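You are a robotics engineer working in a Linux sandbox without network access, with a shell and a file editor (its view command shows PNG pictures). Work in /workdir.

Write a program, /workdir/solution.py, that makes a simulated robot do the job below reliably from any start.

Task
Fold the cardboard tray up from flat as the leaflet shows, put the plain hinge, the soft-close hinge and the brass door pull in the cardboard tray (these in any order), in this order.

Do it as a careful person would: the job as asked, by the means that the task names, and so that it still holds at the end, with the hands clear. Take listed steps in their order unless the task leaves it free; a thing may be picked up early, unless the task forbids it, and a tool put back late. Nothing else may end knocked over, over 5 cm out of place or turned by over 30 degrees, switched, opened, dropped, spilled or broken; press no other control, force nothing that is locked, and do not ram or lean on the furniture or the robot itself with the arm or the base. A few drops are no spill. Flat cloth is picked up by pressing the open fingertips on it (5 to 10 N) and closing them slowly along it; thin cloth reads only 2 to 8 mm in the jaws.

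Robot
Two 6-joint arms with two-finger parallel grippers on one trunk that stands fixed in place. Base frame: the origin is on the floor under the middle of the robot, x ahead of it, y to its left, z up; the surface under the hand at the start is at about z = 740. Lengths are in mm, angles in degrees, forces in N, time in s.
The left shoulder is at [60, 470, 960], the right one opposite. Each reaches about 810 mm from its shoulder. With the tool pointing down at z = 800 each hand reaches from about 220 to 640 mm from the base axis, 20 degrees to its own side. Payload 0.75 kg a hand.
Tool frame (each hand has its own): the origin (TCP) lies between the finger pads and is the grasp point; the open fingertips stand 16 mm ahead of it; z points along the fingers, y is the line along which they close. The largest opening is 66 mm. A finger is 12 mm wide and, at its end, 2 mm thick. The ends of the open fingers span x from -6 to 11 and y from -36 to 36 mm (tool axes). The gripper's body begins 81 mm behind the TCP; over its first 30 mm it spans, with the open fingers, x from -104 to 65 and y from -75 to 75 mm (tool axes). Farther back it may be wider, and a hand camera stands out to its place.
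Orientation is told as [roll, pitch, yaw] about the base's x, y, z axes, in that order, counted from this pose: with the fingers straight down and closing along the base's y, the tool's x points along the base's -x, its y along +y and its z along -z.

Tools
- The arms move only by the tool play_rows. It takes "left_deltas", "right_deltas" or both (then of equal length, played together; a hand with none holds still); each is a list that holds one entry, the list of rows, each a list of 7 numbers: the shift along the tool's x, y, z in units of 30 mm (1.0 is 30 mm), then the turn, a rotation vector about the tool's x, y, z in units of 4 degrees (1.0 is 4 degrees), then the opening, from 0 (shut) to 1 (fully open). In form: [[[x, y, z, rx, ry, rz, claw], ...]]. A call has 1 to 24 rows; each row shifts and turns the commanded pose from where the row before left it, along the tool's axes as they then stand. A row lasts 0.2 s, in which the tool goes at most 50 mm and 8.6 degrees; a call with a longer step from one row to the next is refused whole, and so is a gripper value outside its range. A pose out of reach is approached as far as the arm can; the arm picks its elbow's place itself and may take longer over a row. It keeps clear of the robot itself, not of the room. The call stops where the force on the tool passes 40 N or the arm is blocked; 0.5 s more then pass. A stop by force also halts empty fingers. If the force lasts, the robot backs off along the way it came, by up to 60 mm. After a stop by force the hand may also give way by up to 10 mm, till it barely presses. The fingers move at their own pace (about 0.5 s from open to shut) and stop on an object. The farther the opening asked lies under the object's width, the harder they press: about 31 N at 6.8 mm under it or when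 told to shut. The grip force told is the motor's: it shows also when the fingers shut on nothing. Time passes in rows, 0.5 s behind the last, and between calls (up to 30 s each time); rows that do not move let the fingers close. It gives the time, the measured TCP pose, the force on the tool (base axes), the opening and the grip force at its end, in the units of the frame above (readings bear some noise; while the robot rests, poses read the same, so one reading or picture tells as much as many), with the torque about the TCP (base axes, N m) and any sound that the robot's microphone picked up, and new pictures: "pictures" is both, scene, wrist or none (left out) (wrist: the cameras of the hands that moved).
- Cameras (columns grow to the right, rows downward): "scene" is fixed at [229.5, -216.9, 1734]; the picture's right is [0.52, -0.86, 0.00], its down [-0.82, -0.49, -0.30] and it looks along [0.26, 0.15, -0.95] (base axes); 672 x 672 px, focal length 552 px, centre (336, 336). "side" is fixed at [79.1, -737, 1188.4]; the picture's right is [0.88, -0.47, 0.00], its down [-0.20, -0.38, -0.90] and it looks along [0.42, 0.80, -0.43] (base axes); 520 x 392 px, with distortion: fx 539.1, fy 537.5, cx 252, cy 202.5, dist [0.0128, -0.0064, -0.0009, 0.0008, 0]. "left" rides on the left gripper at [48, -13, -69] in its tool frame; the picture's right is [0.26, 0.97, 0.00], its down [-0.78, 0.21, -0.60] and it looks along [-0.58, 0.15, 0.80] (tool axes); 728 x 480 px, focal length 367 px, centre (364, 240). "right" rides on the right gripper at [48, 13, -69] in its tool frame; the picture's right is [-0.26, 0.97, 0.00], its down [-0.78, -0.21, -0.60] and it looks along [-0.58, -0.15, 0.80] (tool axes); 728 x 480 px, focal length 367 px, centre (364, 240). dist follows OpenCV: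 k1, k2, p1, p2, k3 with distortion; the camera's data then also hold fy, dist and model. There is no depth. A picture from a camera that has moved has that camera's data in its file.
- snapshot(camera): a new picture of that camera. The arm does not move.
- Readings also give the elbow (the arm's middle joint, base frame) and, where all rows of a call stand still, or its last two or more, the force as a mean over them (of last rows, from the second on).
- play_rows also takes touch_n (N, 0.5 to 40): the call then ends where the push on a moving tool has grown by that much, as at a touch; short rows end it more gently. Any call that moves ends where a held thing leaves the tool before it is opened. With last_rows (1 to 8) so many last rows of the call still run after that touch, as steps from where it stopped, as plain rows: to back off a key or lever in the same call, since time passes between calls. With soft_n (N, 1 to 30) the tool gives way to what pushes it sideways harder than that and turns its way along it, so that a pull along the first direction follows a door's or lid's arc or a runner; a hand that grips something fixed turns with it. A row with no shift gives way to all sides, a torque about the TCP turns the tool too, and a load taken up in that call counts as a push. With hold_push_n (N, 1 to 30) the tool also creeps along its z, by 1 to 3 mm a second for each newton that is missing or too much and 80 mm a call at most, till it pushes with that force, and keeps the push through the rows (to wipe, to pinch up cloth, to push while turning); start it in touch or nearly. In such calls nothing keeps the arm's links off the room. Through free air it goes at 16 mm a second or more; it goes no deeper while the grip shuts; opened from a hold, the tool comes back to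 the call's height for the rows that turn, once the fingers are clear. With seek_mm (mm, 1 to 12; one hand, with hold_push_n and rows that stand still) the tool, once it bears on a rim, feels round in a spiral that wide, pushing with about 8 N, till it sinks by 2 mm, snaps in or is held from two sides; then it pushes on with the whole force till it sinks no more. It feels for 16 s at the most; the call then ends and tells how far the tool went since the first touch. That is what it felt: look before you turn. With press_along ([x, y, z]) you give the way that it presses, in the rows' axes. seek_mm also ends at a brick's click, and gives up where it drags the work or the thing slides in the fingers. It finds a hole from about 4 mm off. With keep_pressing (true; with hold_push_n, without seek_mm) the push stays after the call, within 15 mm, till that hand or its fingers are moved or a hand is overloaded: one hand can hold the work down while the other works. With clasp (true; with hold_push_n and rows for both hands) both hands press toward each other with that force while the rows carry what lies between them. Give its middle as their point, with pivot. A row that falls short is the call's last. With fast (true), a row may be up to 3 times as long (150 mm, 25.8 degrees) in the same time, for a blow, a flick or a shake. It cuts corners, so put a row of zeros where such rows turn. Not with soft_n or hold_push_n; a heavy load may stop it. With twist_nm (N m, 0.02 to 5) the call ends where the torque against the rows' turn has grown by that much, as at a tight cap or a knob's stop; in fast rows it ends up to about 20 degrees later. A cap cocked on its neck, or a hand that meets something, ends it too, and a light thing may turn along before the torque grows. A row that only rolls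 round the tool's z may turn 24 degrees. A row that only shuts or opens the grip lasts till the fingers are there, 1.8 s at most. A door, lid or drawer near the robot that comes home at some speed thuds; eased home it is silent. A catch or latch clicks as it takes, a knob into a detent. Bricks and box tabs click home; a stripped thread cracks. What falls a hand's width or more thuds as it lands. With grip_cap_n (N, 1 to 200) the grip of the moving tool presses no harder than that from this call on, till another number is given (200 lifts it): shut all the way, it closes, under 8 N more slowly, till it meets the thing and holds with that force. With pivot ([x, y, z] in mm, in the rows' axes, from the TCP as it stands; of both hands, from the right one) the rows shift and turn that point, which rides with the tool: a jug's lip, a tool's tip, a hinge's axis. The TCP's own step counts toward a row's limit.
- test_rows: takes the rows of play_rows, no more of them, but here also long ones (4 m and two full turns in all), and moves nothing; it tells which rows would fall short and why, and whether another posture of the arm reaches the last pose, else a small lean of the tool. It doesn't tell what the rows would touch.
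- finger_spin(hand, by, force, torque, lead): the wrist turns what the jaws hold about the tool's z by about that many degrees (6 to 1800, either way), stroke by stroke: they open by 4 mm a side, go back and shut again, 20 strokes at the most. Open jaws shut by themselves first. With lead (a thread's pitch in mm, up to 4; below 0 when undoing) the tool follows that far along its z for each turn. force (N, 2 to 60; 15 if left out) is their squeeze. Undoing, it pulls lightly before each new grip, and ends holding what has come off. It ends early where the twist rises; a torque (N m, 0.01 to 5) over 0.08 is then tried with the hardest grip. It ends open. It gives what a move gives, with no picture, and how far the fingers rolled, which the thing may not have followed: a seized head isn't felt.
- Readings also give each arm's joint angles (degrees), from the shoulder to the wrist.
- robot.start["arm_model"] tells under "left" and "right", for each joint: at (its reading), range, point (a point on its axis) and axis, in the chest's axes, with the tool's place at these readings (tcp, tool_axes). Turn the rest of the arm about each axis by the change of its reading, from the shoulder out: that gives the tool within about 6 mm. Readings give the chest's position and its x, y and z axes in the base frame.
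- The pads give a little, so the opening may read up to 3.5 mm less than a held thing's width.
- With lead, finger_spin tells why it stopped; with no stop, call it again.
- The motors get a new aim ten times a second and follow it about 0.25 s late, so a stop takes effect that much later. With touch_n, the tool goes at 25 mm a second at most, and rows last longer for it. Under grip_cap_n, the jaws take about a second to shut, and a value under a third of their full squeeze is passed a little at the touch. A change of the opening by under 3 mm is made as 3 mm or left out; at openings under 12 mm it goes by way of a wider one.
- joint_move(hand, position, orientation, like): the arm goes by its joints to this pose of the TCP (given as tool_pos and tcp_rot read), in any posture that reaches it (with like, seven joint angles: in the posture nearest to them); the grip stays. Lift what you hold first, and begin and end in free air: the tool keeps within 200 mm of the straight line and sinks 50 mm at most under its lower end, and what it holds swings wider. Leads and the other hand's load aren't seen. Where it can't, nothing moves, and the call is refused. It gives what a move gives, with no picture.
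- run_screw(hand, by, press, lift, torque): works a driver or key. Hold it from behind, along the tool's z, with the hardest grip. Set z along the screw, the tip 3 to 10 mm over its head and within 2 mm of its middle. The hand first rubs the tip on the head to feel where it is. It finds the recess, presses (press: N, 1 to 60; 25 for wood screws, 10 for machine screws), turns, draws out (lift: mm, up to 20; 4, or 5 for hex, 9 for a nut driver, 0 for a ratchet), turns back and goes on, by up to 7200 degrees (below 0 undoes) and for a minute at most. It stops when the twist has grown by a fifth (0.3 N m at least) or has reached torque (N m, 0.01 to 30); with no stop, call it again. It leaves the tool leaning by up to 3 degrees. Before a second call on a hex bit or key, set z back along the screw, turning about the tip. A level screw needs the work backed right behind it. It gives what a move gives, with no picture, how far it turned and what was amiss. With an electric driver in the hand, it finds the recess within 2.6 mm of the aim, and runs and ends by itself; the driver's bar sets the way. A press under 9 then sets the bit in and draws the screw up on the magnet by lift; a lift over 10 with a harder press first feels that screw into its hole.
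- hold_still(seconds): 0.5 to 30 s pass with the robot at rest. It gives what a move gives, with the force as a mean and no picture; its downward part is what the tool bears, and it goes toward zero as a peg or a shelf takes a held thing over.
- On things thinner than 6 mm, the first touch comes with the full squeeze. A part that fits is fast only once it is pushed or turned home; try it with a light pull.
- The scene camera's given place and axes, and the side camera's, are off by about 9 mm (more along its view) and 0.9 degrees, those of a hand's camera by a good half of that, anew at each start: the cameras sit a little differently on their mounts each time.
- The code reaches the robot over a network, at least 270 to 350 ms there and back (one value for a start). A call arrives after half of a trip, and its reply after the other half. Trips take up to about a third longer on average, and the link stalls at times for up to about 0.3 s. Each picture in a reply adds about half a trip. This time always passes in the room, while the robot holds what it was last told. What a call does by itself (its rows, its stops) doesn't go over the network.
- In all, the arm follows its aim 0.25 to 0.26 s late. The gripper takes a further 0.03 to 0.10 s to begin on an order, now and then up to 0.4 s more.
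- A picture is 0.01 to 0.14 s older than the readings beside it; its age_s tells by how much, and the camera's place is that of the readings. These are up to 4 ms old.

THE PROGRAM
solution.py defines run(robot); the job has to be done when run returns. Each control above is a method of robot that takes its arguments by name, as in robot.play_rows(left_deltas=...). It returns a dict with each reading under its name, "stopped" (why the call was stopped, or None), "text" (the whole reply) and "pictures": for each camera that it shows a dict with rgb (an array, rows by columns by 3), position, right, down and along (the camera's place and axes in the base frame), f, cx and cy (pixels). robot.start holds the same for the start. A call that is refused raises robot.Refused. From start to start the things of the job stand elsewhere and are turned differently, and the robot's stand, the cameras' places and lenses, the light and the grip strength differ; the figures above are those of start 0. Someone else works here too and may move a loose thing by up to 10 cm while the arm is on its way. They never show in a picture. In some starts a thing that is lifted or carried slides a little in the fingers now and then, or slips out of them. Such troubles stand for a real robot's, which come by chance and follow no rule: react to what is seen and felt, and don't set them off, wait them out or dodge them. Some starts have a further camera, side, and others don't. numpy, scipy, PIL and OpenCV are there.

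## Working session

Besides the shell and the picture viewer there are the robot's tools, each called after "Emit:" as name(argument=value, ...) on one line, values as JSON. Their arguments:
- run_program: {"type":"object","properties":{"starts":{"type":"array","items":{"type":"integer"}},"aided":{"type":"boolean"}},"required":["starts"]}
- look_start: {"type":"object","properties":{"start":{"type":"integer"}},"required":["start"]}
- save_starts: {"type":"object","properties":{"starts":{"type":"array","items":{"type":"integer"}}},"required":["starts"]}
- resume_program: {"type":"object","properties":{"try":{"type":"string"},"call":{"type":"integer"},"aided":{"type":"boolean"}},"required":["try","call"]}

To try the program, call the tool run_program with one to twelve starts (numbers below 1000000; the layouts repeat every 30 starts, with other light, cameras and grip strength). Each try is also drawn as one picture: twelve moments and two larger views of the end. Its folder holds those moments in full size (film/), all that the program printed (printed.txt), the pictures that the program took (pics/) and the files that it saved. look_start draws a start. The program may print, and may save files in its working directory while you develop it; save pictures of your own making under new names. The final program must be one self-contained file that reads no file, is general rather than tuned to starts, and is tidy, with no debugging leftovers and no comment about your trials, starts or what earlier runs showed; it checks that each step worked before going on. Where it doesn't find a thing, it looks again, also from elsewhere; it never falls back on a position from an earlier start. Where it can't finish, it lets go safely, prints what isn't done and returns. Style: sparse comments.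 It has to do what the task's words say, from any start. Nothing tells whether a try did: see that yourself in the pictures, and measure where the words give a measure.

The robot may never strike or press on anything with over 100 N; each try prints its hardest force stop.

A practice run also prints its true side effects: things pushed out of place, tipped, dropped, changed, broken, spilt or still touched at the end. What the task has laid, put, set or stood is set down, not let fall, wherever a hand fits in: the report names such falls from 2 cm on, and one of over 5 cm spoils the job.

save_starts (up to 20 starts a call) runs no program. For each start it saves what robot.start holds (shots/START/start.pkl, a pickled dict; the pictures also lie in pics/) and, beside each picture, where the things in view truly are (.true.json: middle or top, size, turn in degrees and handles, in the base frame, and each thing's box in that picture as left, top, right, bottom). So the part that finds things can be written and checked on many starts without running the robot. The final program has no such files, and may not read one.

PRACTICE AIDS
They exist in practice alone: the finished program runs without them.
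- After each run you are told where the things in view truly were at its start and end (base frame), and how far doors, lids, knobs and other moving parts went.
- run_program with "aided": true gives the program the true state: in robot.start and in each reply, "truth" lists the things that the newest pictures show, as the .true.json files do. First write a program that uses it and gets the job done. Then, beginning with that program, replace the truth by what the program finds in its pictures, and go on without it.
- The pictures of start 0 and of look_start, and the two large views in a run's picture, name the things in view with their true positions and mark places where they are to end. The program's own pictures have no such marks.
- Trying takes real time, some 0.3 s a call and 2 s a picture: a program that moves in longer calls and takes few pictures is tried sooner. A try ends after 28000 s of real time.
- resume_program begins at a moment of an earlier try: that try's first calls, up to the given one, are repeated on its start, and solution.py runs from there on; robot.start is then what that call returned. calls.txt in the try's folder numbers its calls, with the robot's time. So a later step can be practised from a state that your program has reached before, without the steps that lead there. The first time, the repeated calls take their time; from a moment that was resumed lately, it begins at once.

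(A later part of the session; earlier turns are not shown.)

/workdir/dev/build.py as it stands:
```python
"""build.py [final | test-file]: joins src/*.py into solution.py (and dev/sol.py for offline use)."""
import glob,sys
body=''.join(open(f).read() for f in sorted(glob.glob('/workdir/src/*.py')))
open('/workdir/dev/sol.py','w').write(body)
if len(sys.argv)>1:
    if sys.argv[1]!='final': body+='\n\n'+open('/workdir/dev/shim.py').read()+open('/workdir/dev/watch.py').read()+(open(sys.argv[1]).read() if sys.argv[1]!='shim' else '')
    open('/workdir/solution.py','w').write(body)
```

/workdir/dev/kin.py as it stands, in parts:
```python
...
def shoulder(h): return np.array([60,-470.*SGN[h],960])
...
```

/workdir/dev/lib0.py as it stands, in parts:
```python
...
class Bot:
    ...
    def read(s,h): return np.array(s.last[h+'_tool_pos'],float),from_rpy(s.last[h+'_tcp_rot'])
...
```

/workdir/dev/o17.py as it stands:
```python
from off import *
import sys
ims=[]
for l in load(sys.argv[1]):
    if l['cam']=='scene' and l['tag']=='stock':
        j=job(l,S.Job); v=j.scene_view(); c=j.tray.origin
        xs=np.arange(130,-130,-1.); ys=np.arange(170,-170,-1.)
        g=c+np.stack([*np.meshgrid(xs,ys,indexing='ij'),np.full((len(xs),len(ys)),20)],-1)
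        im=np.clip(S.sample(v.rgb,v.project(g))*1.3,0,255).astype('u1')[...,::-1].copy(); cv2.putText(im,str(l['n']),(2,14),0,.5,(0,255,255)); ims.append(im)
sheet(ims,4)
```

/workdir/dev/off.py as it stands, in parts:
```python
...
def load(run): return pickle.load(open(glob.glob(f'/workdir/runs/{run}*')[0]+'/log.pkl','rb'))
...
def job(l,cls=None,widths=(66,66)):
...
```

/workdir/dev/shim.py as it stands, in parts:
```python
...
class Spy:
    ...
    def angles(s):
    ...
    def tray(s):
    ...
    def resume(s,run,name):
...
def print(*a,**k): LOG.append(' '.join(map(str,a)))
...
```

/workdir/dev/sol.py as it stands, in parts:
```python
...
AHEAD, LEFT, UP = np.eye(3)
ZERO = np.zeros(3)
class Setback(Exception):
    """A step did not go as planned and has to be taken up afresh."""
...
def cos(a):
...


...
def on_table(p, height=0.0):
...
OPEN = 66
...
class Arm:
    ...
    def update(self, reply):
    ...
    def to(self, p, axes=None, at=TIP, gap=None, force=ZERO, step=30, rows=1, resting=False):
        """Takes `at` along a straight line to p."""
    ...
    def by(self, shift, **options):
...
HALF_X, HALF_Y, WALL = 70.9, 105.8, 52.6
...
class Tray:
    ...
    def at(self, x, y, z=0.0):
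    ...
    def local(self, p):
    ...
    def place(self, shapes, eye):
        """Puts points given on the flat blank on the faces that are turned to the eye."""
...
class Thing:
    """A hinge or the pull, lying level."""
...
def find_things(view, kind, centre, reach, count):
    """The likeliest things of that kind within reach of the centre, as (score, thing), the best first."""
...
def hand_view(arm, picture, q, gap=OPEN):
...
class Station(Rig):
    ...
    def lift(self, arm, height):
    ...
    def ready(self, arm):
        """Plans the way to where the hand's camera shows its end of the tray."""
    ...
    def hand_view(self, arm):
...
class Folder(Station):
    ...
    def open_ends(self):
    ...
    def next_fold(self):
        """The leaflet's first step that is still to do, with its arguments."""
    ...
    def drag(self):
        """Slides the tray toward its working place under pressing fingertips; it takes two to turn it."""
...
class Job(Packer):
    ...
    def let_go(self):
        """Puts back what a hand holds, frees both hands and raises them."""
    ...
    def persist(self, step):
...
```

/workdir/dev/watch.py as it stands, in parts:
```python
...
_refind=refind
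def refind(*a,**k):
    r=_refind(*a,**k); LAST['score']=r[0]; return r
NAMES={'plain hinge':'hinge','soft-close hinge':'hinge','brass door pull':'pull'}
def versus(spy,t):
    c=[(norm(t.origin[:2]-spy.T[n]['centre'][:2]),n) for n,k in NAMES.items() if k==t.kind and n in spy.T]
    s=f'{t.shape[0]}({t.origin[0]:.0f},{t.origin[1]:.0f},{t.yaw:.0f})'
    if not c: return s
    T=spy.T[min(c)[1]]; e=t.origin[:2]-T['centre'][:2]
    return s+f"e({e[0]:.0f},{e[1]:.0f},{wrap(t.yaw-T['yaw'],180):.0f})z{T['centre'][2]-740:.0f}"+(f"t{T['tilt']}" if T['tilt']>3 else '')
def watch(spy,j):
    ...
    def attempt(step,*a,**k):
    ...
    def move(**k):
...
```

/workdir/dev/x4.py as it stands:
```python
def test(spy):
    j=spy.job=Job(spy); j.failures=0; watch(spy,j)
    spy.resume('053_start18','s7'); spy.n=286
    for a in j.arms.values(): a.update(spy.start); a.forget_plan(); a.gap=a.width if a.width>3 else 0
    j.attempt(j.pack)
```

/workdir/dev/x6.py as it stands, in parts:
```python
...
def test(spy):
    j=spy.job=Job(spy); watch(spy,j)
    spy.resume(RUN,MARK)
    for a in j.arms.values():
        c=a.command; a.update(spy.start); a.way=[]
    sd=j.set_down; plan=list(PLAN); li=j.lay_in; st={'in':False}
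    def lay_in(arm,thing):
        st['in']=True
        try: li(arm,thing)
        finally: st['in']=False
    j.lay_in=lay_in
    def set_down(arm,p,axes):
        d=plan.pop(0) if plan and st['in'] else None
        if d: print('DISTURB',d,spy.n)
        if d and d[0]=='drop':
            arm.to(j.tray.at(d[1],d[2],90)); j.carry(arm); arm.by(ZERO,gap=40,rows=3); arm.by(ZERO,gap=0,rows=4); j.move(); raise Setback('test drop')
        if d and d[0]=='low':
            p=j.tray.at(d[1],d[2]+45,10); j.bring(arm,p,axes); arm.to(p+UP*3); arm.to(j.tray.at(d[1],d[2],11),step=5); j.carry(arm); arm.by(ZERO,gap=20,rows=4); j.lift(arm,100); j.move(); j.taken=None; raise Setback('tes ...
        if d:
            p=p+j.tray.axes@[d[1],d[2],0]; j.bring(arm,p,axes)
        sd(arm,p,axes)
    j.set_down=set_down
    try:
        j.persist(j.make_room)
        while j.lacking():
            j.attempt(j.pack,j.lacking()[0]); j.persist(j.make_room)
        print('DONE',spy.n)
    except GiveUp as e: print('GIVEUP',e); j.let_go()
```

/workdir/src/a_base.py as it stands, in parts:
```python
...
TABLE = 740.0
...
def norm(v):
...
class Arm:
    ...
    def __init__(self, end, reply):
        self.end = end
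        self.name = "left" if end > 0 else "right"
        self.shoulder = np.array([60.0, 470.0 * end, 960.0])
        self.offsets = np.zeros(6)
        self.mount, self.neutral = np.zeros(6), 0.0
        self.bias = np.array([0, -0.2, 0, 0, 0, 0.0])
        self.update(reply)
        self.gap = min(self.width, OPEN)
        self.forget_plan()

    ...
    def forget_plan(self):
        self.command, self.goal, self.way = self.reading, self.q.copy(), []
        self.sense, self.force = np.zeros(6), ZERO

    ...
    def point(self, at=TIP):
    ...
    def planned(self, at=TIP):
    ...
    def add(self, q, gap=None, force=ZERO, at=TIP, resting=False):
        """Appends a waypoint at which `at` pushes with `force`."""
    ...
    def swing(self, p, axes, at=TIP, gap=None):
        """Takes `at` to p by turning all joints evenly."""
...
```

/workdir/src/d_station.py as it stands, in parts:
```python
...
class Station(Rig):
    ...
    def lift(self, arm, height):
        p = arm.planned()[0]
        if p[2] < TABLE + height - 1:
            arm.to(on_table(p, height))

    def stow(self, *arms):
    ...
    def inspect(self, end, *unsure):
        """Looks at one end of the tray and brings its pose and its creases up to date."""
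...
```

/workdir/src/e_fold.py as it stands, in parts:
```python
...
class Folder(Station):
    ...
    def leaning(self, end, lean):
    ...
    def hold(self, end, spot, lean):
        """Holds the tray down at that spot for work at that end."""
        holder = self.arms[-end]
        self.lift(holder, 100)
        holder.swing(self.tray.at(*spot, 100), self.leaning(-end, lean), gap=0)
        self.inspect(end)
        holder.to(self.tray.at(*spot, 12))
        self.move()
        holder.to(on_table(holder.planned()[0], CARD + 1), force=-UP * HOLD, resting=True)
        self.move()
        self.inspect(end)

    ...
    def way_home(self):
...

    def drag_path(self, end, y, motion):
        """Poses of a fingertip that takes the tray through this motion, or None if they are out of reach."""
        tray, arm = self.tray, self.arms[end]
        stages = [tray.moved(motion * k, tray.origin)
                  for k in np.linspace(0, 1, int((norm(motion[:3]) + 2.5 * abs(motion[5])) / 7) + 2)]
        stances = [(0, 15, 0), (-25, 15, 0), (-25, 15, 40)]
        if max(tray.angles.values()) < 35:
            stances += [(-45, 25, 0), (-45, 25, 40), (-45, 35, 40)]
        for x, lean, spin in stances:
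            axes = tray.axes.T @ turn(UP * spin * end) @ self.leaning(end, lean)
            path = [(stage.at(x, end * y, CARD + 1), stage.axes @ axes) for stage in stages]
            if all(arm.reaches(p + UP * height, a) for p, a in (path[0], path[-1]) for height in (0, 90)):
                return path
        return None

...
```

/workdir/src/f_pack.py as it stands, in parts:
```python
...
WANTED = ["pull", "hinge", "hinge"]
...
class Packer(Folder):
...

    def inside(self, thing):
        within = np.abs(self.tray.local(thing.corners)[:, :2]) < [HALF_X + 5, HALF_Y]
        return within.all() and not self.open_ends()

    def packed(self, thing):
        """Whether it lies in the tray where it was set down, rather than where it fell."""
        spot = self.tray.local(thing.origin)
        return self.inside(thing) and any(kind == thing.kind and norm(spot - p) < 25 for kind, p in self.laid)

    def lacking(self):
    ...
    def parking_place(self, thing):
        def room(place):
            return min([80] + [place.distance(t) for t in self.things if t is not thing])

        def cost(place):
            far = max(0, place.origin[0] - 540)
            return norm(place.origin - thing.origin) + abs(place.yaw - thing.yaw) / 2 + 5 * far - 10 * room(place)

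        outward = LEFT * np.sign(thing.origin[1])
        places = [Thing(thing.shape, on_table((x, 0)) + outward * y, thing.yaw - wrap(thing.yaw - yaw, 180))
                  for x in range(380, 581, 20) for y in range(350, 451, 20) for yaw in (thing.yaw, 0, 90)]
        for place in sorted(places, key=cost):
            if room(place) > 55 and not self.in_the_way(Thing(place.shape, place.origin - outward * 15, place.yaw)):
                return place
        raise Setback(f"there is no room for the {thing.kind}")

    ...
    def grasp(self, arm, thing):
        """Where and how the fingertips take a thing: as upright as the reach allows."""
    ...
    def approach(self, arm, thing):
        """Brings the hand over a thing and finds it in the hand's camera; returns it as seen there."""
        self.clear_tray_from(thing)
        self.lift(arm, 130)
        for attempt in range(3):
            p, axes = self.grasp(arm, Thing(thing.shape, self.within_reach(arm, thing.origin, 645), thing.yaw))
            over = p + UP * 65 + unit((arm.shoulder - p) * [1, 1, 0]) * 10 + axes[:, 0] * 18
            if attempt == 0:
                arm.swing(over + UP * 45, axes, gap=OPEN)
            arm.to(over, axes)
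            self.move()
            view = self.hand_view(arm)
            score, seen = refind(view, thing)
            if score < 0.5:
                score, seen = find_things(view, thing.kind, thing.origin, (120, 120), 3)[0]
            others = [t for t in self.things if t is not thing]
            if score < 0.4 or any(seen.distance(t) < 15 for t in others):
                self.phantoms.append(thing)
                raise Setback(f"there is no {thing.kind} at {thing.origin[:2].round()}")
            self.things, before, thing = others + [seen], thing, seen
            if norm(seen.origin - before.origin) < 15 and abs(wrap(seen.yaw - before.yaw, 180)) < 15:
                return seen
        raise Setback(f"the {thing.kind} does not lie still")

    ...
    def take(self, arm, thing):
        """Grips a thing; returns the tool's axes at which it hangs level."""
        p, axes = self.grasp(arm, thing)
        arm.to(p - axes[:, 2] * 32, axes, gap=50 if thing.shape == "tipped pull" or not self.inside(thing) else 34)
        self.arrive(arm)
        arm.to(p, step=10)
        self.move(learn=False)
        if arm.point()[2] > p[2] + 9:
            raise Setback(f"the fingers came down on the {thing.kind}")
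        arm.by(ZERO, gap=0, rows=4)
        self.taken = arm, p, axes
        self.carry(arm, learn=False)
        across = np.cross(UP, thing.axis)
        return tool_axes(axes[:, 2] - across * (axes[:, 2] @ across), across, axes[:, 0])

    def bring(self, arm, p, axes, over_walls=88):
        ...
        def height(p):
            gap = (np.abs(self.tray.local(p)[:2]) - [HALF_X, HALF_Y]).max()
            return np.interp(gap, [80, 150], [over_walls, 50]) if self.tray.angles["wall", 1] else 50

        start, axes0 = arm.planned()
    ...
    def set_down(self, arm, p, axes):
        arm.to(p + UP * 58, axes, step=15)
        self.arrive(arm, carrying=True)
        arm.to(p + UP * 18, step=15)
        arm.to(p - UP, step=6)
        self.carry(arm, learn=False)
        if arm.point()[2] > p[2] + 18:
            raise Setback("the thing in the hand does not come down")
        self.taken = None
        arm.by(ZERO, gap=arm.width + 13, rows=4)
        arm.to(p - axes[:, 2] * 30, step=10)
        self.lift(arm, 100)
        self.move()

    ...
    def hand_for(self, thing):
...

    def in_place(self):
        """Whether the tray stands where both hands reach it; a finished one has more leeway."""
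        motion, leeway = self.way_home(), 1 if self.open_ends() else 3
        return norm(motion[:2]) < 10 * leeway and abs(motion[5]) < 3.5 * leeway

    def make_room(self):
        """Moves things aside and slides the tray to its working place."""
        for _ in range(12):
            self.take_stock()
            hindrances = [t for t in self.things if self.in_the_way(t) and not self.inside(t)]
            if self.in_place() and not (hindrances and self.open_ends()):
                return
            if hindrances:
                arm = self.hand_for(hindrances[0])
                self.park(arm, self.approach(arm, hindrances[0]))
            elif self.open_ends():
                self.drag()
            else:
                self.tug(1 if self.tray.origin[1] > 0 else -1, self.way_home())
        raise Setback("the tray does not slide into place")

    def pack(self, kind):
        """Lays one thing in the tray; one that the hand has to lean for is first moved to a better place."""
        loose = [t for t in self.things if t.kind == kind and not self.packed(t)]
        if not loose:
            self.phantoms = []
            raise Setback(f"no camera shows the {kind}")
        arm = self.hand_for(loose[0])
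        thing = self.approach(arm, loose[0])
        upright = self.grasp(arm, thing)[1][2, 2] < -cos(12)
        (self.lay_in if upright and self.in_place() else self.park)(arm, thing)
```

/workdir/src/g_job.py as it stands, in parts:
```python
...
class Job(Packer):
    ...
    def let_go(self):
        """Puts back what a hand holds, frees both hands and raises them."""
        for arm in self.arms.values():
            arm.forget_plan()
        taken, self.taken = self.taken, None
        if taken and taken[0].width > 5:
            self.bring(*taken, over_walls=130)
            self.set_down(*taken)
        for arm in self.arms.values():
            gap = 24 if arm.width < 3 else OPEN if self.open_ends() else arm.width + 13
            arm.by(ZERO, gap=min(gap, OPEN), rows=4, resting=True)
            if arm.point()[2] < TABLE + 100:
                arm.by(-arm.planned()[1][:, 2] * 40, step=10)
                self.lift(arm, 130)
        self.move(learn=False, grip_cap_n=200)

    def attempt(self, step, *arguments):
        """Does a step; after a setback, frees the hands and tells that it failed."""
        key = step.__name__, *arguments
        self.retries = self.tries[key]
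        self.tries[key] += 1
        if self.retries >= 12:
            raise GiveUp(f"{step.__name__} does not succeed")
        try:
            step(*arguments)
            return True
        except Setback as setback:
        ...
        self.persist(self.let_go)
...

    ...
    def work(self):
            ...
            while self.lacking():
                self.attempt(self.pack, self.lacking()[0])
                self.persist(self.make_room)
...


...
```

```bash
cd /workdir; python3 - <<'E'
def sub(f,a,b):
    s=open(f).read(); assert s.count(a)==1,(f,a,s.count(a)); open(f,'w').write(s.replace(a,b))
f='src/f_pack.py'
sub(f,'''            view = self.hand_view(arm)
            score, seen = refind(view, thing)
            if score < 0.5:
                score, seen = find_things(view, thing.kind, thing.origin, (120, 120), 3)[0]
''','''            view = self.hand_view(arm)
            heights = range(0, 51, 10) if self.gaps(thing.origin).max() < 30 else [0]
            score, seen = max((refind(view, Thing(thing.shape, on_table(thing.origin, h), thing.yaw), 26)
                               for h in heights), key=lambda f: f[0] - 0.002 * f[1].origin[2])
            if score < 0.45:
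                score, seen = find_things(view, thing.kind, on_table(thing.origin), (120, 120), 3)[0]
''')
sub(f,'''    def inside(self, thing):''','''    def gaps(self, p):
        """How far a point lies outside the tray's long walls and outside its ends."""
        return np.abs(self.tray.local(p)[..., :2]) - [HALF_X, HALF_Y]

    def inside(self, thing):''')
sub(f,'''        within = np.abs(self.tray.local(thing.corners)[:, :2]) < [HALF_X + 5, HALF_Y]
        return within.all() and not self.open_ends()
''','''        return not self.open_ends() and (self.gaps(thing.corners) < [5, 0]).all()
''')
sub(f,'''        spot = self.tray.local(thing.origin)
        gaps = np.abs(spot[:2]) - [HALF_X, HALF_Y]
''','''        spot, gaps = self.tray.local(thing.origin), self.gaps(thing.origin)
''')
sub(f,'''            gap = (np.abs(self.tray.local(p)[:2]) - [HALF_X, HALF_Y]).max()
            return np.interp(gap, [80, 150], [over_walls, 50]) if self.tray.angles["wall", 1] else 50
''','''            return np.interp(self.gaps(p).max(), [80, 150], [over_walls if self.tray.angles["wall", 1] else 50, 50])
''')
s=open(f).read(); i=s.index('    def pack(self')
s=s[:i]+'''    def pack(self):
        """Lays one thing in the tray; one that the hand has to lean for is first moved to a better place."""
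        loose = [t for t in self.things if not self.packed(t)]
        if not loose:
            self.phantoms = []
            raise Setback(f"no camera shows the {self.lacking()[0]}")
        thing = min(loose, key=lambda t: (self.gaps(t.origin).max() > 0, WANTED.index(t.kind)))
        arm = self.hand_for(thing)
        thing = self.approach(arm, thing)
        upright = self.grasp(arm, thing)[1][2, 2] < -cos(12)
        (self.lay_in if upright and self.in_place() else self.park)(arm, thing)
'''
open(f,'w').write(s)
f='src/g_job.py'
sub(f,'self.attempt(self.pack, self.lacking()[0])','self.attempt(self.pack)')
sub(f,'if self.retries >= 12:','if self.retries >= 16:')
sub('dev/x6.py','j.attempt(j.pack,j.lacking()[0])','j.attempt(j.pack)')
sub('dev/watch.py','''s=f'{t.shape[0]}({t.origin[0]:.0f},{t.origin[1]:.0f},{t.yaw:.0f})\'''','''s=f'{t.shape[0]}({t.origin[0]:.0f},{t.origin[1]:.0f},{t.yaw:.0f})'+(f'H{t.origin[2]-740:.0f}' if t.origin[2]>741 else '')''')
E
cd dev; python3 build.py; cat > o18.py <<'E'
from off import *
import sys
for run in sys.argv[1:]:
  for l in load(run):
    if isinstance(l['tag'],tuple) and l['tag'][0]=='thing' and l['cam']!='scene':
        j=job(l,S.Job); arm=j.arms[1 if l['cam']=='left' else -1]; v=j.hand_view(arm); _,kind,o,yaw=l['tag']
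        print(run,l['n'],kind,np.array([S.refind(v,S.Thing(kind,S.on_table(o,h),yaw),26)[0] for h in range(0,51,10)]).round(2).tolist().__repr__()[:200].replace('0000','')[:0],' '.join(f'{S.refind(v,S.Thing(kind,S.on_table(o,h),yaw),26)[0]:.2f}' for h in range(0,51,10)))
E
python3 o18.py 060 062 059_start17 | cut -c1-70; sed -i "s/^PLAN=.*/PLAN=[None,('drop',-60,0),None,('drop',0,-25),None]/" x6.py; python3 build.py x6.py
```

```text
060 310 pull  0.88 0.79 0.70 0.61 0.51 0.46
060 323 pull  0.56 0.48 0.41 0.34 0.33 0.30
060 333 pull  0.77 0.85 0.85 0.78 0.67 0.57
060 351 hinge  0.78 0.69 0.55 0.41 0.35 0.27
060 367 hinge  0.84 0.77 0.64 0.50 0.41 0.38
060 384 hinge  0.77 0.69 0.57 0.44 0.36 0.29
060 403 hinge  0.76 0.69 0.56 0.43 0.35 0.30
062 310 pull  0.75 0.68 0.59 0.52 0.43 0.39
062 332 pull  0.79 0.73 0.63 0.55 0.47 0.42
062 348 pull  0.81 0.74 0.67 0.61 0.53 0.47
062 355 pull  0.86 0.79 0.71 0.62 0.53 0.45
062 370 hinge  0.78 0.69 0.56 0.42 0.35 0.27
062 386 hinge  0.80 0.77 0.66 0.55 0.48 0.42
062 402 hinge  0.77 0.69 0.55 0.42 0.34 0.27
062 424 hinge  0.77 0.67 0.52 0.38 0.31 0.23
059_start17 45 hinge  0.58 0.41 0.18 0.11 0.19 0.18
059_start17 61 hinge  0.79 0.73 0.61 0.46 0.34 0.26
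059_start17 78 pull  0.83 0.78 0.70 0.64 0.55 0.44
059_start17 310 pull  0.87 0.80 0.71 0.59 0.48 0.45
059_start17 320 pull  0.87 0.81 0.71 0.59 0.51 0.44
059_start17 340 hinge  0.75 0.68 0.57 0.46 0.36 0.29
059_start17 358 hinge  0.76 0.67 0.54 0.43 0.40 0.34
```

Emit:
resume_program(try="059_start20", call=306, aided=true)

```text
start 20: the program ran to its end; ended at 1122 s after 114 calls; force stops 0; side effects: fittings hinge1 was dropped, not set down; soft-close hinge was let fall 7 cm into its place; picture: runs/064_start20/film.png
truly, at the start (base frame, mm): cardboard tray middle [414.0, 4.0, 741.0], turned -128.0 degrees; plain hinge middle [403.0, -423.0, 750.0], turned -154.0 degrees; cardboard tray inside top [417.0, 2.0, 742.0], turned -128.0 degrees; soft-close hinge middle [494.0, -300.0, 754.0], turned -158.0 degrees; brass door pull middle [345.0, 301.0, 754.0], turned 3.0 degrees; cardboard tray right back ear middle [405.0, -161.0, 741.0], turned to 0.0 degrees (shut 90.0, open 0.0); cardboard tray front wall middle [338.0, 65.0, 741.0], turned to 0.0 degrees (shut 90.0, open 0.0); cardboard tray right inner wall middle [297.0, -143.0, 741.0], turned to 0.0 degrees (shut 90.0, open 0.0); cardboard tray right wall top middle [314.0, -121.0, 741.0], turned to 0.0 degrees (shut 90.0, open 0.0); cardboard tray right front ear middle [255.0, -42.0, 741.0], turned to 0.0 degrees (shut 90.0, open 0.0); cardboard tray right outer wall middle [332.0, -99.0, 741.0], turned to 0.0 degrees (shut 90.0, open 0.0); cardboard tray left front ear middle [423.0, 170.0, 741.0], turned to 0.0 degrees (shut 90.0, open 0.0); cardboard tray left outer wall middle [496.0, 108.0, 741.0], turned to 0.0 degrees (shut 90.0, open 0.0); cardboard tray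 back wall middle [490.0, -56.0, 741.0], turned to 0.0 degrees (shut 90.0, open 0.0); cardboard tray left wall top middle [513.0, 130.0, 741.0], turned to 0.0 degrees (shut 90.0, open 0.0); cardboard tray left inner wall middle [530.0, 152.0, 741.0], turned to 0.0 degrees (shut 90.0, open 0.0)
truly, at the end (base frame, mm): cardboard tray middle [396.0, 6.0, 741.0], turned -103.0 degrees; plain hinge middle [405.0, 56.0, 752.0], turned 167.0 degrees; cardboard tray inside top [400.0, 5.0, 742.0], turned -103.0 degrees; soft-close hinge middle [389.0, -25.0, 756.0], turned 169.0 degrees; brass door pull middle [407.0, 11.0, 756.0], turned -19.0 degrees
truly, parts that move: cardboard tray right back ear turns from 90 (shut) to 0 (open) degrees: 0 at the start, 0 to 89.6 on the way, 89.6 at the end; cardboard tray front wall turns from 90 (shut) to 0 (open) degrees: 0 at the start, 0 to 90.1 on the way, 89.7 at the end; cardboard tray right inner wall turns from 90 (shut) to 0 (open) degrees: 0 at the start, 0 to 92.5 on the way, 92.5 at the end; cardboard tray right wall top turns from 90 (shut) to 0 (open) degrees: 0 at the start, 0 to 86.8 on the way, 86.7 at the end; cardboard tray right front ear turns from 90 (shut) to 0 (open) degrees: 0 at the start, 0 to 89.6 on the way, 89.6 at the end; cardboard tray right outer wall turns from 90 (shut) to 0 (open) degrees: 0 at the start, 0 to 89.5 on the way, 89.5 at the end; cardboard tray left front ear turns from 90 (shut) to 0 (open) degrees: 0 at the start, 0 to 89.6 on the way, 89.6 at the end; cardboard tray left outer wall turns from 90 (shut) to 0 (open) degrees: 0 at the start, 0 to 89.5 on the way, 89.5 at the end
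DISTURB ('drop', -60, 0) 334
pack: test drop
DISTURB ('drop', 0, -25) 391
DONE 420
```

```bash
cd /workdir; grep -v "^look\|^==\|  held\|^locate" runs/064_start20/log.txt | cut -c1-130 | head -40; cd dev; python3 o17.py 064
```

```text
  stock 308 p(380,350,-176)e(0,0,0)z14 h(408,-422,-154)e(5,1,0)z10 h(538,-454,-160)e(8,2,0)z14
  seen 310 0.75 p(380,350,-176)e(0,0,0)z14
  take 313 [-1.9 -0.3  8.7] w 11.6 27.8 lean 0
  stock 324 p(408,8,166)e(2,3,0)z16 h(408,-422,-154)e(5,1,0)z10 h(538,-454,-160)e(8,2,0)z14
  seen 326 0.78 h(410,-420,-154)e(7,3,0)z10
  take 331 [-4.  -0.7  3. ] w 16.2 28.4 lean 0
DISTURB ('drop', -60, 0) 334
pack: test drop
  stock 362 h(538,-454,-158)e(8,2,2)z14 h(356,38,158)e(14,17,-8)z59t24
  seen 369 0.34 h(360,24,166)H10e(14,3,-2)z58t22
  take 372 [-0.1  3.   6.3] w 17.2 27.9 lean 0
  > heard: thud
  stock 381 p(408,14,162)e(1,3,1)z16 h(538,-454,-158)e(8,2,2)z14 h(320,462,174)e(0,1,-1)z10
  seen 383 0.77 h(538,-452,-160)e(8,4,0)z14
  take 388 [ 0.6 -0.   9.5] w 18.2 28.0 lean 0
DISTURB ('drop', 0, -25) 391
pack: test drop
  stock 397 h(392,-20,168)e(3,5,-1)z16 p(410,14,-18)e(3,3,1)z16 h(320,462,174)e(0,1,-1)z10
  seen 399 0.76 h(322,462,176)e(2,1,1)z10
  take 404 [1.2 2.1 8.7] w 16.2 27.4 lean 0
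  stock 420 h(408,60,168)e(3,4,1)z12 h(392,-20,168)e(3,5,-1)z16 p(408,14,-18)e(1,3,1)z16
DONE 420
```

```bash
cd /workdir; python3 - <<'E'
def sub(f,a,b):
    s=open(f).read(); assert s.count(a)==1,(f,a,s.count(a)); open(f,'w').write(s.replace(a,b))
f='src/f_pack.py'
sub(f,'''        """Lays one thing in the tray; one that the hand has to lean for is first moved to a better place."""''','''        """Lays one thing in the tray; one that lies awkwardly is first moved to a better place."""''')
sub(f,'''        upright = self.grasp(arm, thing)[1][2, 2] < -cos(12)
        (self.lay_in if upright and self.in_place() else self.park)(arm, thing)''','''        handy = self.grasp(arm, thing)[1][2, 2] < -cos(12) and self.gaps(thing.origin).max() > 30
        (self.lay_in if handy and self.in_place() else self.park)(arm, thing)''')
sub(f,'''        arm.by(ZERO, gap=arm.width + 13, rows=4)
        arm.to(p - axes[:, 2] * 30, step=10)''','''        arm.by(ZERO, gap=min(arm.width + (13 if self.gaps(p).max() < 30 else 40), OPEN), rows=4)
        arm.to(p - axes[:, 2] * 30, step=10)''')
sub(f,'''        outward = LEFT * np.sign(thing.origin[1])
''','''        outward = LEFT * self.hand_for(thing).end
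''')
E
cd dev; sed -i "s/^PLAN=.*/PLAN=[None,('drop',0,-35),None,('drop',0,-10),None]/" x6.py; python3 build.py x6.py
```

```text
(no output)
```

Emit:
resume_program(try="059_start20", call=306, aided=true)

```text
start 20: the program ran to its end; ended at 1278 s after 188 calls; force stops 0; side effects: fittings hinge0 was dropped, not set down; plain hinge was let fall 7 cm into its place; picture: runs/065_start20/film.png
truly, at the start (base frame, mm): cardboard tray middle [414.0, 4.0, 741.0], turned -128.0 degrees; plain hinge middle [403.0, -423.0, 750.0], turned -154.0 degrees; cardboard tray inside top [417.0, 2.0, 742.0], turned -128.0 degrees; soft-close hinge middle [494.0, -300.0, 754.0], turned -158.0 degrees; brass door pull middle [345.0, 301.0, 754.0], turned 3.0 degrees; cardboard tray right back ear middle [405.0, -161.0, 741.0], turned to 0.0 degrees (shut 90.0, open 0.0); cardboard tray front wall middle [338.0, 65.0, 741.0], turned to 0.0 degrees (shut 90.0, open 0.0); cardboard tray right inner wall middle [297.0, -143.0, 741.0], turned to 0.0 degrees (shut 90.0, open 0.0); cardboard tray right wall top middle [314.0, -121.0, 741.0], turned to 0.0 degrees (shut 90.0, open 0.0); cardboard tray right front ear middle [255.0, -42.0, 741.0], turned to 0.0 degrees (shut 90.0, open 0.0); cardboard tray right outer wall middle [332.0, -99.0, 741.0], turned to 0.0 degrees (shut 90.0, open 0.0); cardboard tray left front ear middle [423.0, 170.0, 741.0], turned to 0.0 degrees (shut 90.0, open 0.0); cardboard tray left outer wall middle [496.0, 108.0, 741.0], turned to 0.0 degrees (shut 90.0, open 0.0); cardboard tray back wall middle [490.0, -56.0, 741.0], turned to 0.0 degrees (shut 90.0, open 0.0); cardboard tray left wall top middle [513.0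, 130.0, 741.0], turned to 0.0 degrees (shut 90.0, open 0.0); cardboard tray left inner wall middle [530.0, 152.0, 741.0], turned to 0.0 degrees (shut 90.0, open 0.0)
truly, at the end (base frame, mm): cardboard tray middle [399.0, -2.0, 741.0], turned -102.0 degrees; plain hinge middle [389.0, -51.0, 752.0], turned 167.0 degrees; cardboard tray inside top [403.0, -3.0, 742.0], turned -102.0 degrees; soft-close hinge middle [414.0, 47.0, 756.0], turned 170.0 degrees; brass door pull middle [405.0, 12.0, 756.0], turned -9.0 degrees
truly, parts that move: cardboard tray right back ear turns from 90 (shut) to 0 (open) degrees: 0 at the start, 0 to 89.6 on the way, 89.6 at the end; cardboard tray front wall turns from 90 (shut) to 0 (open) degrees: 0 at the start, 0 to 89.4 on the way, 89.4 at the end; cardboard tray right inner wall turns from 90 (shut) to 0 (open) degrees: 0 at the start, 0 to 92.4 on the way, 92.4 at the end; cardboard tray right wall top turns from 90 (shut) to 0 (open) degrees: 0 at the start, 0 to 86.8 on the way, 86.7 at the end; cardboard tray right front ear turns from 90 (shut) to 0 (open) degrees: 0 at the start, 0 to 89.6 on the way, 89.6 at the end; cardboard tray right outer wall turns from 90 (shut) to 0 (open) degrees: 0 at the start, 0 to 89.5 on the way, 89.5 at the end; cardboard tray left front ear turns from 90 (shut) to 0 (open) degrees: 0 at the start, 0 to 89.6 on the way, 89.6 at the end; cardboard tray left outer wall turns from 90 (shut) to 0 (open) degrees: 0 at the start, 0 to 89.5 on the way, 89.5 at the end
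DISTURB ('drop', 0, -35) 333
pack: test drop
pack: stopped in row 5 (right hand): the held thing left the tool
DISTURB ('drop', 0, -10) 391
pack: test drop
pack: no camera shows the hinge
DONE 494
```

```bash
cd /workdir; grep -v "^look\|^==\|  held\|^locate" runs/065_start20/log.txt | cut -c1-130 | head -40; cd dev; python3 o17.py 065
```

```text
  stock 308 p(380,350,-176)e(0,0,0)z14 h(408,-422,-154)e(5,1,0)z10 h(538,-454,-160)e(8,2,0)z14
  seen 310 0.75 p(380,352,-176)e(0,2,0)z14
  take 313 [-1.9 -0.2  8.4] w 9.9 27.8 lean 0
  stock 324 p(406,4,166)e(1,3,0)z16 h(408,-422,-154)e(5,1,0)z10 h(538,-454,-160)e(8,2,0)z14
  seen 326 0.78 h(410,-420,-154)e(7,3,0)z10
  take 330 [-1.9  1.3  4.3] w 16.2 27.5 lean 0
DISTURB ('drop', 0, -35) 333
pack: test drop
  stock 339 h(394,-42,-180)e(5,4,-1)z12 p(406,4,166)e(1,3,0)z16 h(538,-454,-158)e(8,2,2)z14
  seen 342 0.34 h(394,-44,-180)e(5,2,-1)z12
  take 346 [-0.9  1.1  7. ] w 16.2 27.9 lean 0
  stock 355 p(406,4,166)e(1,3,0)z16 h(400,-372,-180)e(6,1,0)z10 h(538,-454,-160)e(8,2,0)z14
  seen 357 0.66 h(400,-372,-180)e(6,1,0)z10
  take 360 [ 0.2 -0.2  6.2] w 16.2 27.8 lean 0
  STOP 361 stopped in row 5 (right hand): the held thing left the tool; the commanded pose is now the measured 
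pack: stopped in row 5 (right hand): the held thing left the tool
  stock 364 p(406,4,166)e(1,3,0)z16 h(538,-454,-160)e(8,2,0)z14 h(398,-374,-178)e(6,1,0)z10
  seen 366 0.76 h(538,-452,-160)e(8,4,0)z14
  take 371 [-4.7 -1.5  4. ] w 16.2 27.9 lean 0
  stock 382 h(394,-38,164)e(5,5,-1)z16 p(406,4,166)e(1,3,0)z16 h(398,-374,-178)e(6,1,0)z10
  seen 384 0.70 h(398,-372,-178)e(6,3,0)z10
  take 388 [-0.5 -2.1  3.6] w 16.2 27.8 lean 0
DISTURB ('drop', 0, -10) 391
pack: test drop
  stock 419 p(408,10,-16)e(3,4,1)z16 h(386,-22,174)e(7,6,3)z17t10
pack: no camera shows the hinge
  stock 427 p(408,10,-16)e(3,4,1)z16 h(386,-22,174)e(7,6,3)z17t10 h(398,-70,-178)e(4,1,1)z16
  seen 430 0.32 h(398,-66,-176)e(4,5,3)z16
  take 435 [ 0.5  2.3 12.7] w 18.2 27.5 lean 0
  stock 443 h(378,-18,-180)e(3,4,-2)z12 p(410,18,170)e(4,2,1)z16 h(406,-372,-176)e(6,2,0)z14
  seen 446 0.33 h(380,-20,-178)e(5,2,0)z12
  take 451 [-0.2 -2.9  7. ] w 16.2 28.4 lean 0
  stock 460 p(408,18,170)e(2,2,1)z16 h(456,-452,-178)e(6,1,1)z10 h(406,-372,-176)e(6,2,0)z14
  seen 462 0.78 h(456,-450,-178)e(6,3,1)z10
  take 465 [-3.   0.8  7.3] w 16.2 27.9 lean 0
  stock 476 h(392,-48,166)e(3,3,-1)z12 p(408,18,170)e(2,2,1)z16 h(406,-372,-176)e(6,2,0)z14
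  seen 478 0.69 h(406,-372,-174)e(6,2,2)z14
  take 483 [-3.7  0.2  5.4] w 16.5 28.1 lean 0
  stock 494 h(392,-48,166)e(3,3,-1)z12 h(418,54,170)e(4,7,0)z16 p(408,14,-10)e(3,2,-1)z16
DONE 494
```

```bash
cd /workdir; python3 - <<'E'
def sub(f,a,b):
    s=open(f).read(); assert s.count(a)==1,(f,a,s.count(a)); open(f,'w').write(s.replace(a,b))
f='src/f_pack.py'
sub(f,'''        arm = self.hand_for(thing)
        thing = self.approach(arm, thing)
        handy''','''        if self.inside(thing) and self.retries > 8:
            return self.laid.append((thing.kind, self.tray.local(thing.origin)))
        arm = self.hand_for(thing)
        thing = self.approach(arm, thing)
        handy''')
sub('dev/watch.py',"r=_refind(*a,**k); LAST['score']=r[0]; return r","r=_refind(*a,**k); LAST[id(r[1])]=r[0]; return r")
sub('dev/watch.py','''f'{LAST["score"]:.2f}\'''','''f'{LAST[id(t)]:.2f}\'''')
E
cd dev; cat > x7.py <<'E'
RUN,MARK='059_start20','m173'
SHOVES={('fold_ears',1):(40,70,15),('close_end',1):(-30,-80,-12),('close_end',-1):(70,30,10)}
def test(spy):
    j=spy.job=Job(spy); watch(spy,j)
    spy.resume(RUN,MARK)
    for a in j.arms.values(): a.update(spy.start); a.way=[]
    sh=dict(SHOVES)
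    try:
        while j.open_ends():
            step=j.next_fold(); m=sh.pop((step[0].__name__,*step[1:]),None)
            if m:
                print('SHOVE',m,spy.n); j.way_home=lambda:np.array([m[0],m[1],0,0,0,m[2]],float); j.drag(); del j.way_home
                for e in (1,-1): j.lift(j.arms[e],100); j.ready(j.arms[e])
                j.move()
            if not j.attempt(*step):
                j.persist(j.look_over); j.persist(j.make_room)
        print('DONE',spy.n)
    except GiveUp as e: print('GIVEUP',e); j.let_go()
E
python3 build.py x7.py
```

```text
(no output)
```

Emit:
resume_program(try="059_start20", call=173, aided=true)

```text
start 20: the program ran to its end; ended at 820 s after 125 calls; force stops 0; side effects: fittings left side is still touched; fittings left inner is still touched; picture: runs/066_start20/film.png
truly, at the start (base frame, mm): cardboard tray middle [414.0, 4.0, 741.0], turned -128.0 degrees; plain hinge middle [403.0, -423.0, 750.0], turned -154.0 degrees; cardboard tray inside top [417.0, 2.0, 742.0], turned -128.0 degrees; soft-close hinge middle [494.0, -300.0, 754.0], turned -158.0 degrees; brass door pull middle [345.0, 301.0, 754.0], turned 3.0 degrees; cardboard tray right back ear middle [405.0, -161.0, 741.0], turned to 0.0 degrees (shut 90.0, open 0.0); cardboard tray front wall middle [338.0, 65.0, 741.0], turned to 0.0 degrees (shut 90.0, open 0.0); cardboard tray right inner wall middle [297.0, -143.0, 741.0], turned to 0.0 degrees (shut 90.0, open 0.0); cardboard tray right wall top middle [314.0, -121.0, 741.0], turned to 0.0 degrees (shut 90.0, open 0.0); cardboard tray right front ear middle [255.0, -42.0, 741.0], turned to 0.0 degrees (shut 90.0, open 0.0); cardboard tray right outer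 wall middle [332.0, -99.0, 741.0], turned to 0.0 degrees (shut 90.0, open 0.0); cardboard tray left front ear middle [423.0, 170.0, 741.0], turned to 0.0 degrees (shut 90.0, open 0.0); cardboard tray left outer wall middle [496.0, 108.0, 741.0], turned to 0.0 degrees (shut 90.0, open 0.0); cardboard tray back wall middle [490.0, -56.0, 741.0], turned to 0.0 degrees (shut 90.0, open 0.0); cardboard tray left wall top middle [513.0, 130.0, 741.0], turned to 0.0 degrees (shut 90.0, open 0.0); cardboard tray left inner wall middle [530.0, 152.0, 741.0], turned to 0.0 degrees (shut 90.0, open 0.0)
truly, at the end (base frame, mm): cardboard tray middle [370.0, -85.0, 741.0], turned -107.0 degrees; plain hinge middle [403.0, -423.0, 750.0], turned -154.0 degrees; cardboard tray inside top [374.0, -86.0, 742.0], turned -107.0 degrees; soft-close hinge middle [530.0, -456.0, 754.0], turned -160.0 degrees; brass door pull middle [380.0, 350.0, 754.0], turned 4.0 degrees; cardboard tray left back ear middle [439.0, 3.0, 767.0], turned to 89.6 degrees (shut 90.0, open 0.0); cardboard tray left wall top middle [400.0, 14.0, 793.0], turned to 90.2 degrees (shut 90.0, open 0.0); cardboard tray left inner wall middle [400.0, 12.0, 767.0], turned to 90.3 degrees (shut 90.0, open 0.0); cardboard tray left outer wall middle [401.0, 17.0, 767.0], turned to 89.5 degrees (shut 90.0, open 0.0); cardboard tray front wall middle [301.0, -64.0, 767.0], turned to 87.1 degrees (shut 90.0, open 0.0); cardboard tray left front ear middle [361.0, 26.0, 767.0], turned to 89.6 degrees (shut 90.0, open 0.0); cardboard tray back wall middle [440.0, -106.0, 767.0], turned to 87.0 degrees (shut 90.0, open 0.0); cardboard tray right front ear middle [302.0, -171.0, 767.0], turned to 92.5 degrees (shut 90.0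, open 0.0); cardboard tray right back ear middle [379.0, -195.0, 767.0], turned to 91.2 degrees (shut 90.0, open 0.0); cardboard tray right outer wall middle [332.0, -211.0, 741.0], turned to 0.2 degrees (shut 90.0, open 0.0); cardboard tray right wall top middle [324.0, -238.0, 741.0], turned to 0.6 degrees (shut 90.0, open 0.0)
truly, parts that move: cardboard tray right back ear turns from 90 (shut) to 0 (open) degrees: 0 at the start, -13.9 to 156.9 on the way, 91.2 at the end; cardboard tray front wall turns from 90 (shut) to 0 (open) degrees: 0 at the start, 0 to 146.1 on the way, 87.1 at the end; cardboard tray right inner wall turns from 90 (shut) to 0 (open) degrees: 0 at the start, 0 to 0.5 on the way, 0.4 at the end; cardboard tray right wall top turns from 90 (shut) to 0 (open) degrees: 0 at the start, -0.1 to 0.9 on the way, 0.6 at the end; cardboard tray right front ear turns from 90 (shut) to 0 (open) degrees: 0 at the start, -19.7 to 157.5 on the way, 92.5 at the end; cardboard tray right outer wall turns from 90 (shut) to 0 (open) degrees: 0 at the start, -0.1 to 0.7 on the way, 0.2 at the end; cardboard tray left front ear turns from 90 (shut) to 0 (open) degrees: 0 at the start, -20.7 to 157 on the way, 89.6 at the end; cardboard tray left outer wall turns from 90 (shut) to 0 (open) degrees: 0 at the start, -0.1 to 90.5 on the way, 89.5 at the end
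SHOVE (40, 70, 15) 173
fold_ears: the right hand cannot reach [524. -78. 823.]
SHOVE (-30, -80, -12) 255
close_end: the left hand cannot reach [445.  10. 816.]
let_go: the left hand cannot reach [446.   4. 819.]
GIVEUP let_go does not succeed
d

During handling of the above exception, another exception occurred:

Traceback (most recent call last):
  File "solution.py", line 1679, in run
    try: test(spy)
         ~~~~^^^^^
  File "solution.py", line 1775, in test
    except GiveUp as e: print('GIVEUP',e); j.let_go()
                                           ~~~~~~~~^^
  File "solution.py", line 1565, in let_go
    arm.by(-arm.planned()[1][:, 2] * 40, step=10)
    ~~~~~~^^^^^^^^^^^^^^^^^^^^^^^^^^^^^^^^^^^^^^^
  File "solution.py", line 191, in by
    self.to(self.planned()[0] + shift, **options)
    ~~~~~~~^^^^^^^^^^^^^^^^^^^^^^^^^^^^^^^^^^^^^^
  File "solution.py", line 187, in to
    q = self.solve(p0 + (p - p0) * k, axes0 @ turn(w * k), at, self.goal)
  File "solution.py", line 167, in solve
    raise Setback(f"the {self.name} hand cannot reach {p.round()}")
<run_path>.Setback: the left hand cannot reach [446.   4. 819.]
```

```bash
cd /workdir; grep -v "^  stock\|  held" runs/066_start20/log.txt | cut -c1-150 | head -70
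```

```text
SHOVE (40, 70, 15) 173
look+1 180 s0.84 [-3.2 -0.1  0.1] -0.1 w-84/86 w+83/84 e-+-3/-2
look+1 184 s0.85 [-3.6 -1.1  0. ] -0.0 w-84/86 w+83/84 e-+-3/-2
look+1 194 s0.86 [-2.8 -2.   0.3] -0.0 w-85/87 w+83/84 e-+93/93
look+1 203 s0.89 [-2.7 -0.6  0.3] 0.2 w-85/87 w+84/85 e-+93/93 e++93/93
== m205 fold_ears(1,) True
look-1 207 s0.91 [-4.6 -3.5 -0.5] 0.8 w-86/87 w+83/85 e--0/-7 e+--3/-2
look-1 210 s0.89 [-4.6 -3.9 -0.1] 0.6 w-85/87 w+83/85 e--0/-7 e+--2/-2
look-1 220 s0.95 [-5.  -3.4 -0.4] 0.6 w-85/87 w+83/85 e--93/93 e+--2/-2
fold_ears: the right hand cannot reach [524. -78. 823.]
== m221 fold_ears(-1,) False
locate 224 s0.99 [440.3  87.2] 2.0 e[1.3 2.2]
look+1 226 s0.98 [-1.7 -2.2 -0.4] -0.1 w-86/87 w+83/85 e-+93/93 e++92/92
look-1 228 s0.97 [-1.7 -2.9 -1. ] -0.0 w-86/87 w+83/85 e--93/93 e+--3/-2
== m228 look_over() True
locate 231 s0.99 [440.3  87.2] 2.0 e[1.3 2.2]
locate 239 s0.99 [401.3  -1.5] -5.3 e[2.3 2.5]
== m239 make_room() True
look-1 241 s0.97 [-4.8 -3.3 -0.9] 0.8 w-86/87 w+83/84 e--93/93 e+--3/-2
look-1 244 s0.96 [-4.6 -3.3 -0.6] 0.6 w-85/87 w+83/84 e--93/93 e+--3/-2 i-2/0
look-1 253 s0.92 [-3.  -3.4 -0.5] -0.3 w-85/87 w+84/85 e--93/93 e+-93/92 t--2/1 i-2/0
== m255 fold_ears(-1,) True
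SHOVE (-30, -80, -12) 255
look+1 262 s0.91 [-2.1 -3.3 -0. ] -0.2 w-85/87 w+83/85 e-+93/93 e++92/92
look+1 266 s0.92 [-2.5 -2.4  0.3] 0.0 w-82/87 w+84/85 e-+93/93 e++92/92 i+3/0
look+1 274 s0.90 [-2.9 -2.9 -0.1] 0.3 w-81/87 w+84/85 e-+93/92 e++92/92 i+22/21
look+1 282 s0.91 [-2.3 -4.6  0.1] -0.1 w-82/87 w+82/85 e-+93/92 e++92/92 o+48/46 i+62/63
  STOP 285 stopped in row 24 (left hand): the held thing left the tool; the commanded pose is now the measured 
  STOP 286 stopped in row 3 (left hand): the held thing left the tool; the commanded pose is now the measured o
  STOP 293 stopped in row 4 (left hand): the held thing left the tool; the commanded pose is now the measured o
  > heard: click, click
close_end: the left hand cannot reach [445.  10. 816.]
let_go: the left hand cannot reach [446.   4. 819.]
let_go: the left hand cannot reach [446.   4. 819.]
let_go: the left hand cannot reach [446.   4. 819.]
let_go: the left hand cannot reach [446.   4. 819.]
let_go: the left hand cannot reach [446.   4. 819.]
let_go: the left hand cannot reach [446.   4. 819.]
let_go: the left hand cannot reach [446.   4. 819.]
let_go: the left hand cannot reach [446.   4. 819.]
let_go: the left hand cannot reach [446.   4. 819.]
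let_go: the left hand cannot reach [446.   4. 819.]
let_go: the left hand cannot reach [446.   4. 819.]
let_go: the left hand cannot reach [446.   4. 819.]
let_go: the left hand cannot reach [446.   4. 819.]
let_go: the left hand cannot reach [446.   4. 819.]
let_go: the left hand cannot reach [446.   4. 819.]
let_go: the left hand cannot reach [446.   4. 819.]
GIVEUP let_go does not succeed
d

During handling of the above exception, another exception occurred:

Traceback (most recent call last):
  File "solution.py", line 1679, in run
    try: test(spy)
         ~~~~^^^^^
  File "solution.py", line 1775, in test
    except GiveUp as e: print('GIVEUP',e); j.let_go()
                                           ~~~~~~~~^^
  File "solution.py", line 1565, in let_go
    arm.by(-arm.planned()[1][:, 2] * 40, step=10)
    ~~~~~~^^^^^^^^^^^^^^^^^^^^^^^^^^^^^^^^^^^^^^^
  File "solution.py", line 191, in by
    self.to(self.planned()[0] + shift, **options)
    ~~~~~~~^^^^^^^^^^^^^^^^^^^^^^^^^^^^^^^^^^^^^^
  File "solution.py", line 187, in to
    q = self.solve(p0 + (p - p0) * k, axes0 @ turn(w * k), at, self.goal)
  File "solution.py", line 167, in solve
    raise Setback(f"the {self.name} hand cannot reach {p.round()}")
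```

```bash
cd /workdir; python3 - <<'E'
def sub(f,a,b):
    s=open(f).read(); assert s.count(a)==1,(f,a,s.count(a)); open(f,'w').write(s.replace(a,b))
f='src/a_base.py'
sub(f,'''        self.gap = min(self.width, OPEN)
        self.forget_plan()''','''        self.command, self.gap = self.reading, min(self.width, OPEN)
        self.forget_plan()''')
sub(f,'''        self.command, self.goal, self.way = self.reading, self.q.copy(), []
        self.sense, self.force = np.zeros(6), ZERO''','''        self.goal, self.way, self.sense, self.force = self.q.copy(), [], np.zeros(6), ZERO''')
sub(f,'''                for arm in self.arms.values():
                    arm.forget_plan()
                raise Setback''','''                for arm in self.arms.values():
                    arm.command = arm.reading
                raise Setback''')
f='src/d_station.py'
sub(f,'''        p = arm.planned()[0]
        if p[2] < TABLE + height - 1:
            arm.to(on_table(p, height))
''','''        """Plans the way straight up; at the end of its reach the arm rises from the shoulder."""
        def low():
            return arm.planned()[0][2] < TABLE + height - 1

        if low():
            with contextlib.suppress(Setback):
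                arm.to(on_table(arm.planned()[0], height))
        for _ in range(12):
            if low():
                arm.add(arm.goal + [0, -1.5, 0, 0, 1.5, 0])
''')
sub(f,'''        self.move(learn=False)

    def scene_view''','''        self.move(learn=False)
        for arm in arms or self.arms.values():
            if norm(arm.point() - arm.planned()[0]) > 20:
                arm.command, arm.bias = arm.reading, np.zeros(6)

    def scene_view''')
f='src/e_fold.py'
sub(f,'''        holder.swing(self.tray.at(*spot, 100), self.leaning(-end, lean), gap=0)
        self.inspect(end)
''','''        holder.swing(self.tray.at(*spot, 100), self.leaning(-end, lean), gap=0)
        self.inspect(end)
        if not self.in_place(35):
            raise Setback("the tray has left its working place")
''')
sub(f,'''    def drag_path(self''','''    def in_place(self, leeway):
        motion = self.way_home()
        return norm(motion[:2]) < leeway and abs(motion[5]) < leeway / 3

    def drag_path(self''')
f='src/f_pack.py'
s=open(f).read(); i=s.index('    def in_place'); k=s.index('    def make_room'); open(f,'w').write(s[:i]+s[k:])
sub(f,'if self.in_place() and not (hindrances and self.open_ends()):','if (self.in_place(10) and not hindrances) if self.open_ends() else self.in_place(30):')
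sub(f,'handy and self.in_place()','handy and self.in_place(32)')
f='src/g_job.py'
sub(f,'''                arm.by(-arm.planned()[1][:, 2] * 40, step=10)
''','''                with contextlib.suppress(Setback):
                    arm.by(-arm.planned()[1][:, 2] * 40, step=10)
''')
E
cd dev; python3 build.py x7.py
```

```text
(no output)
```

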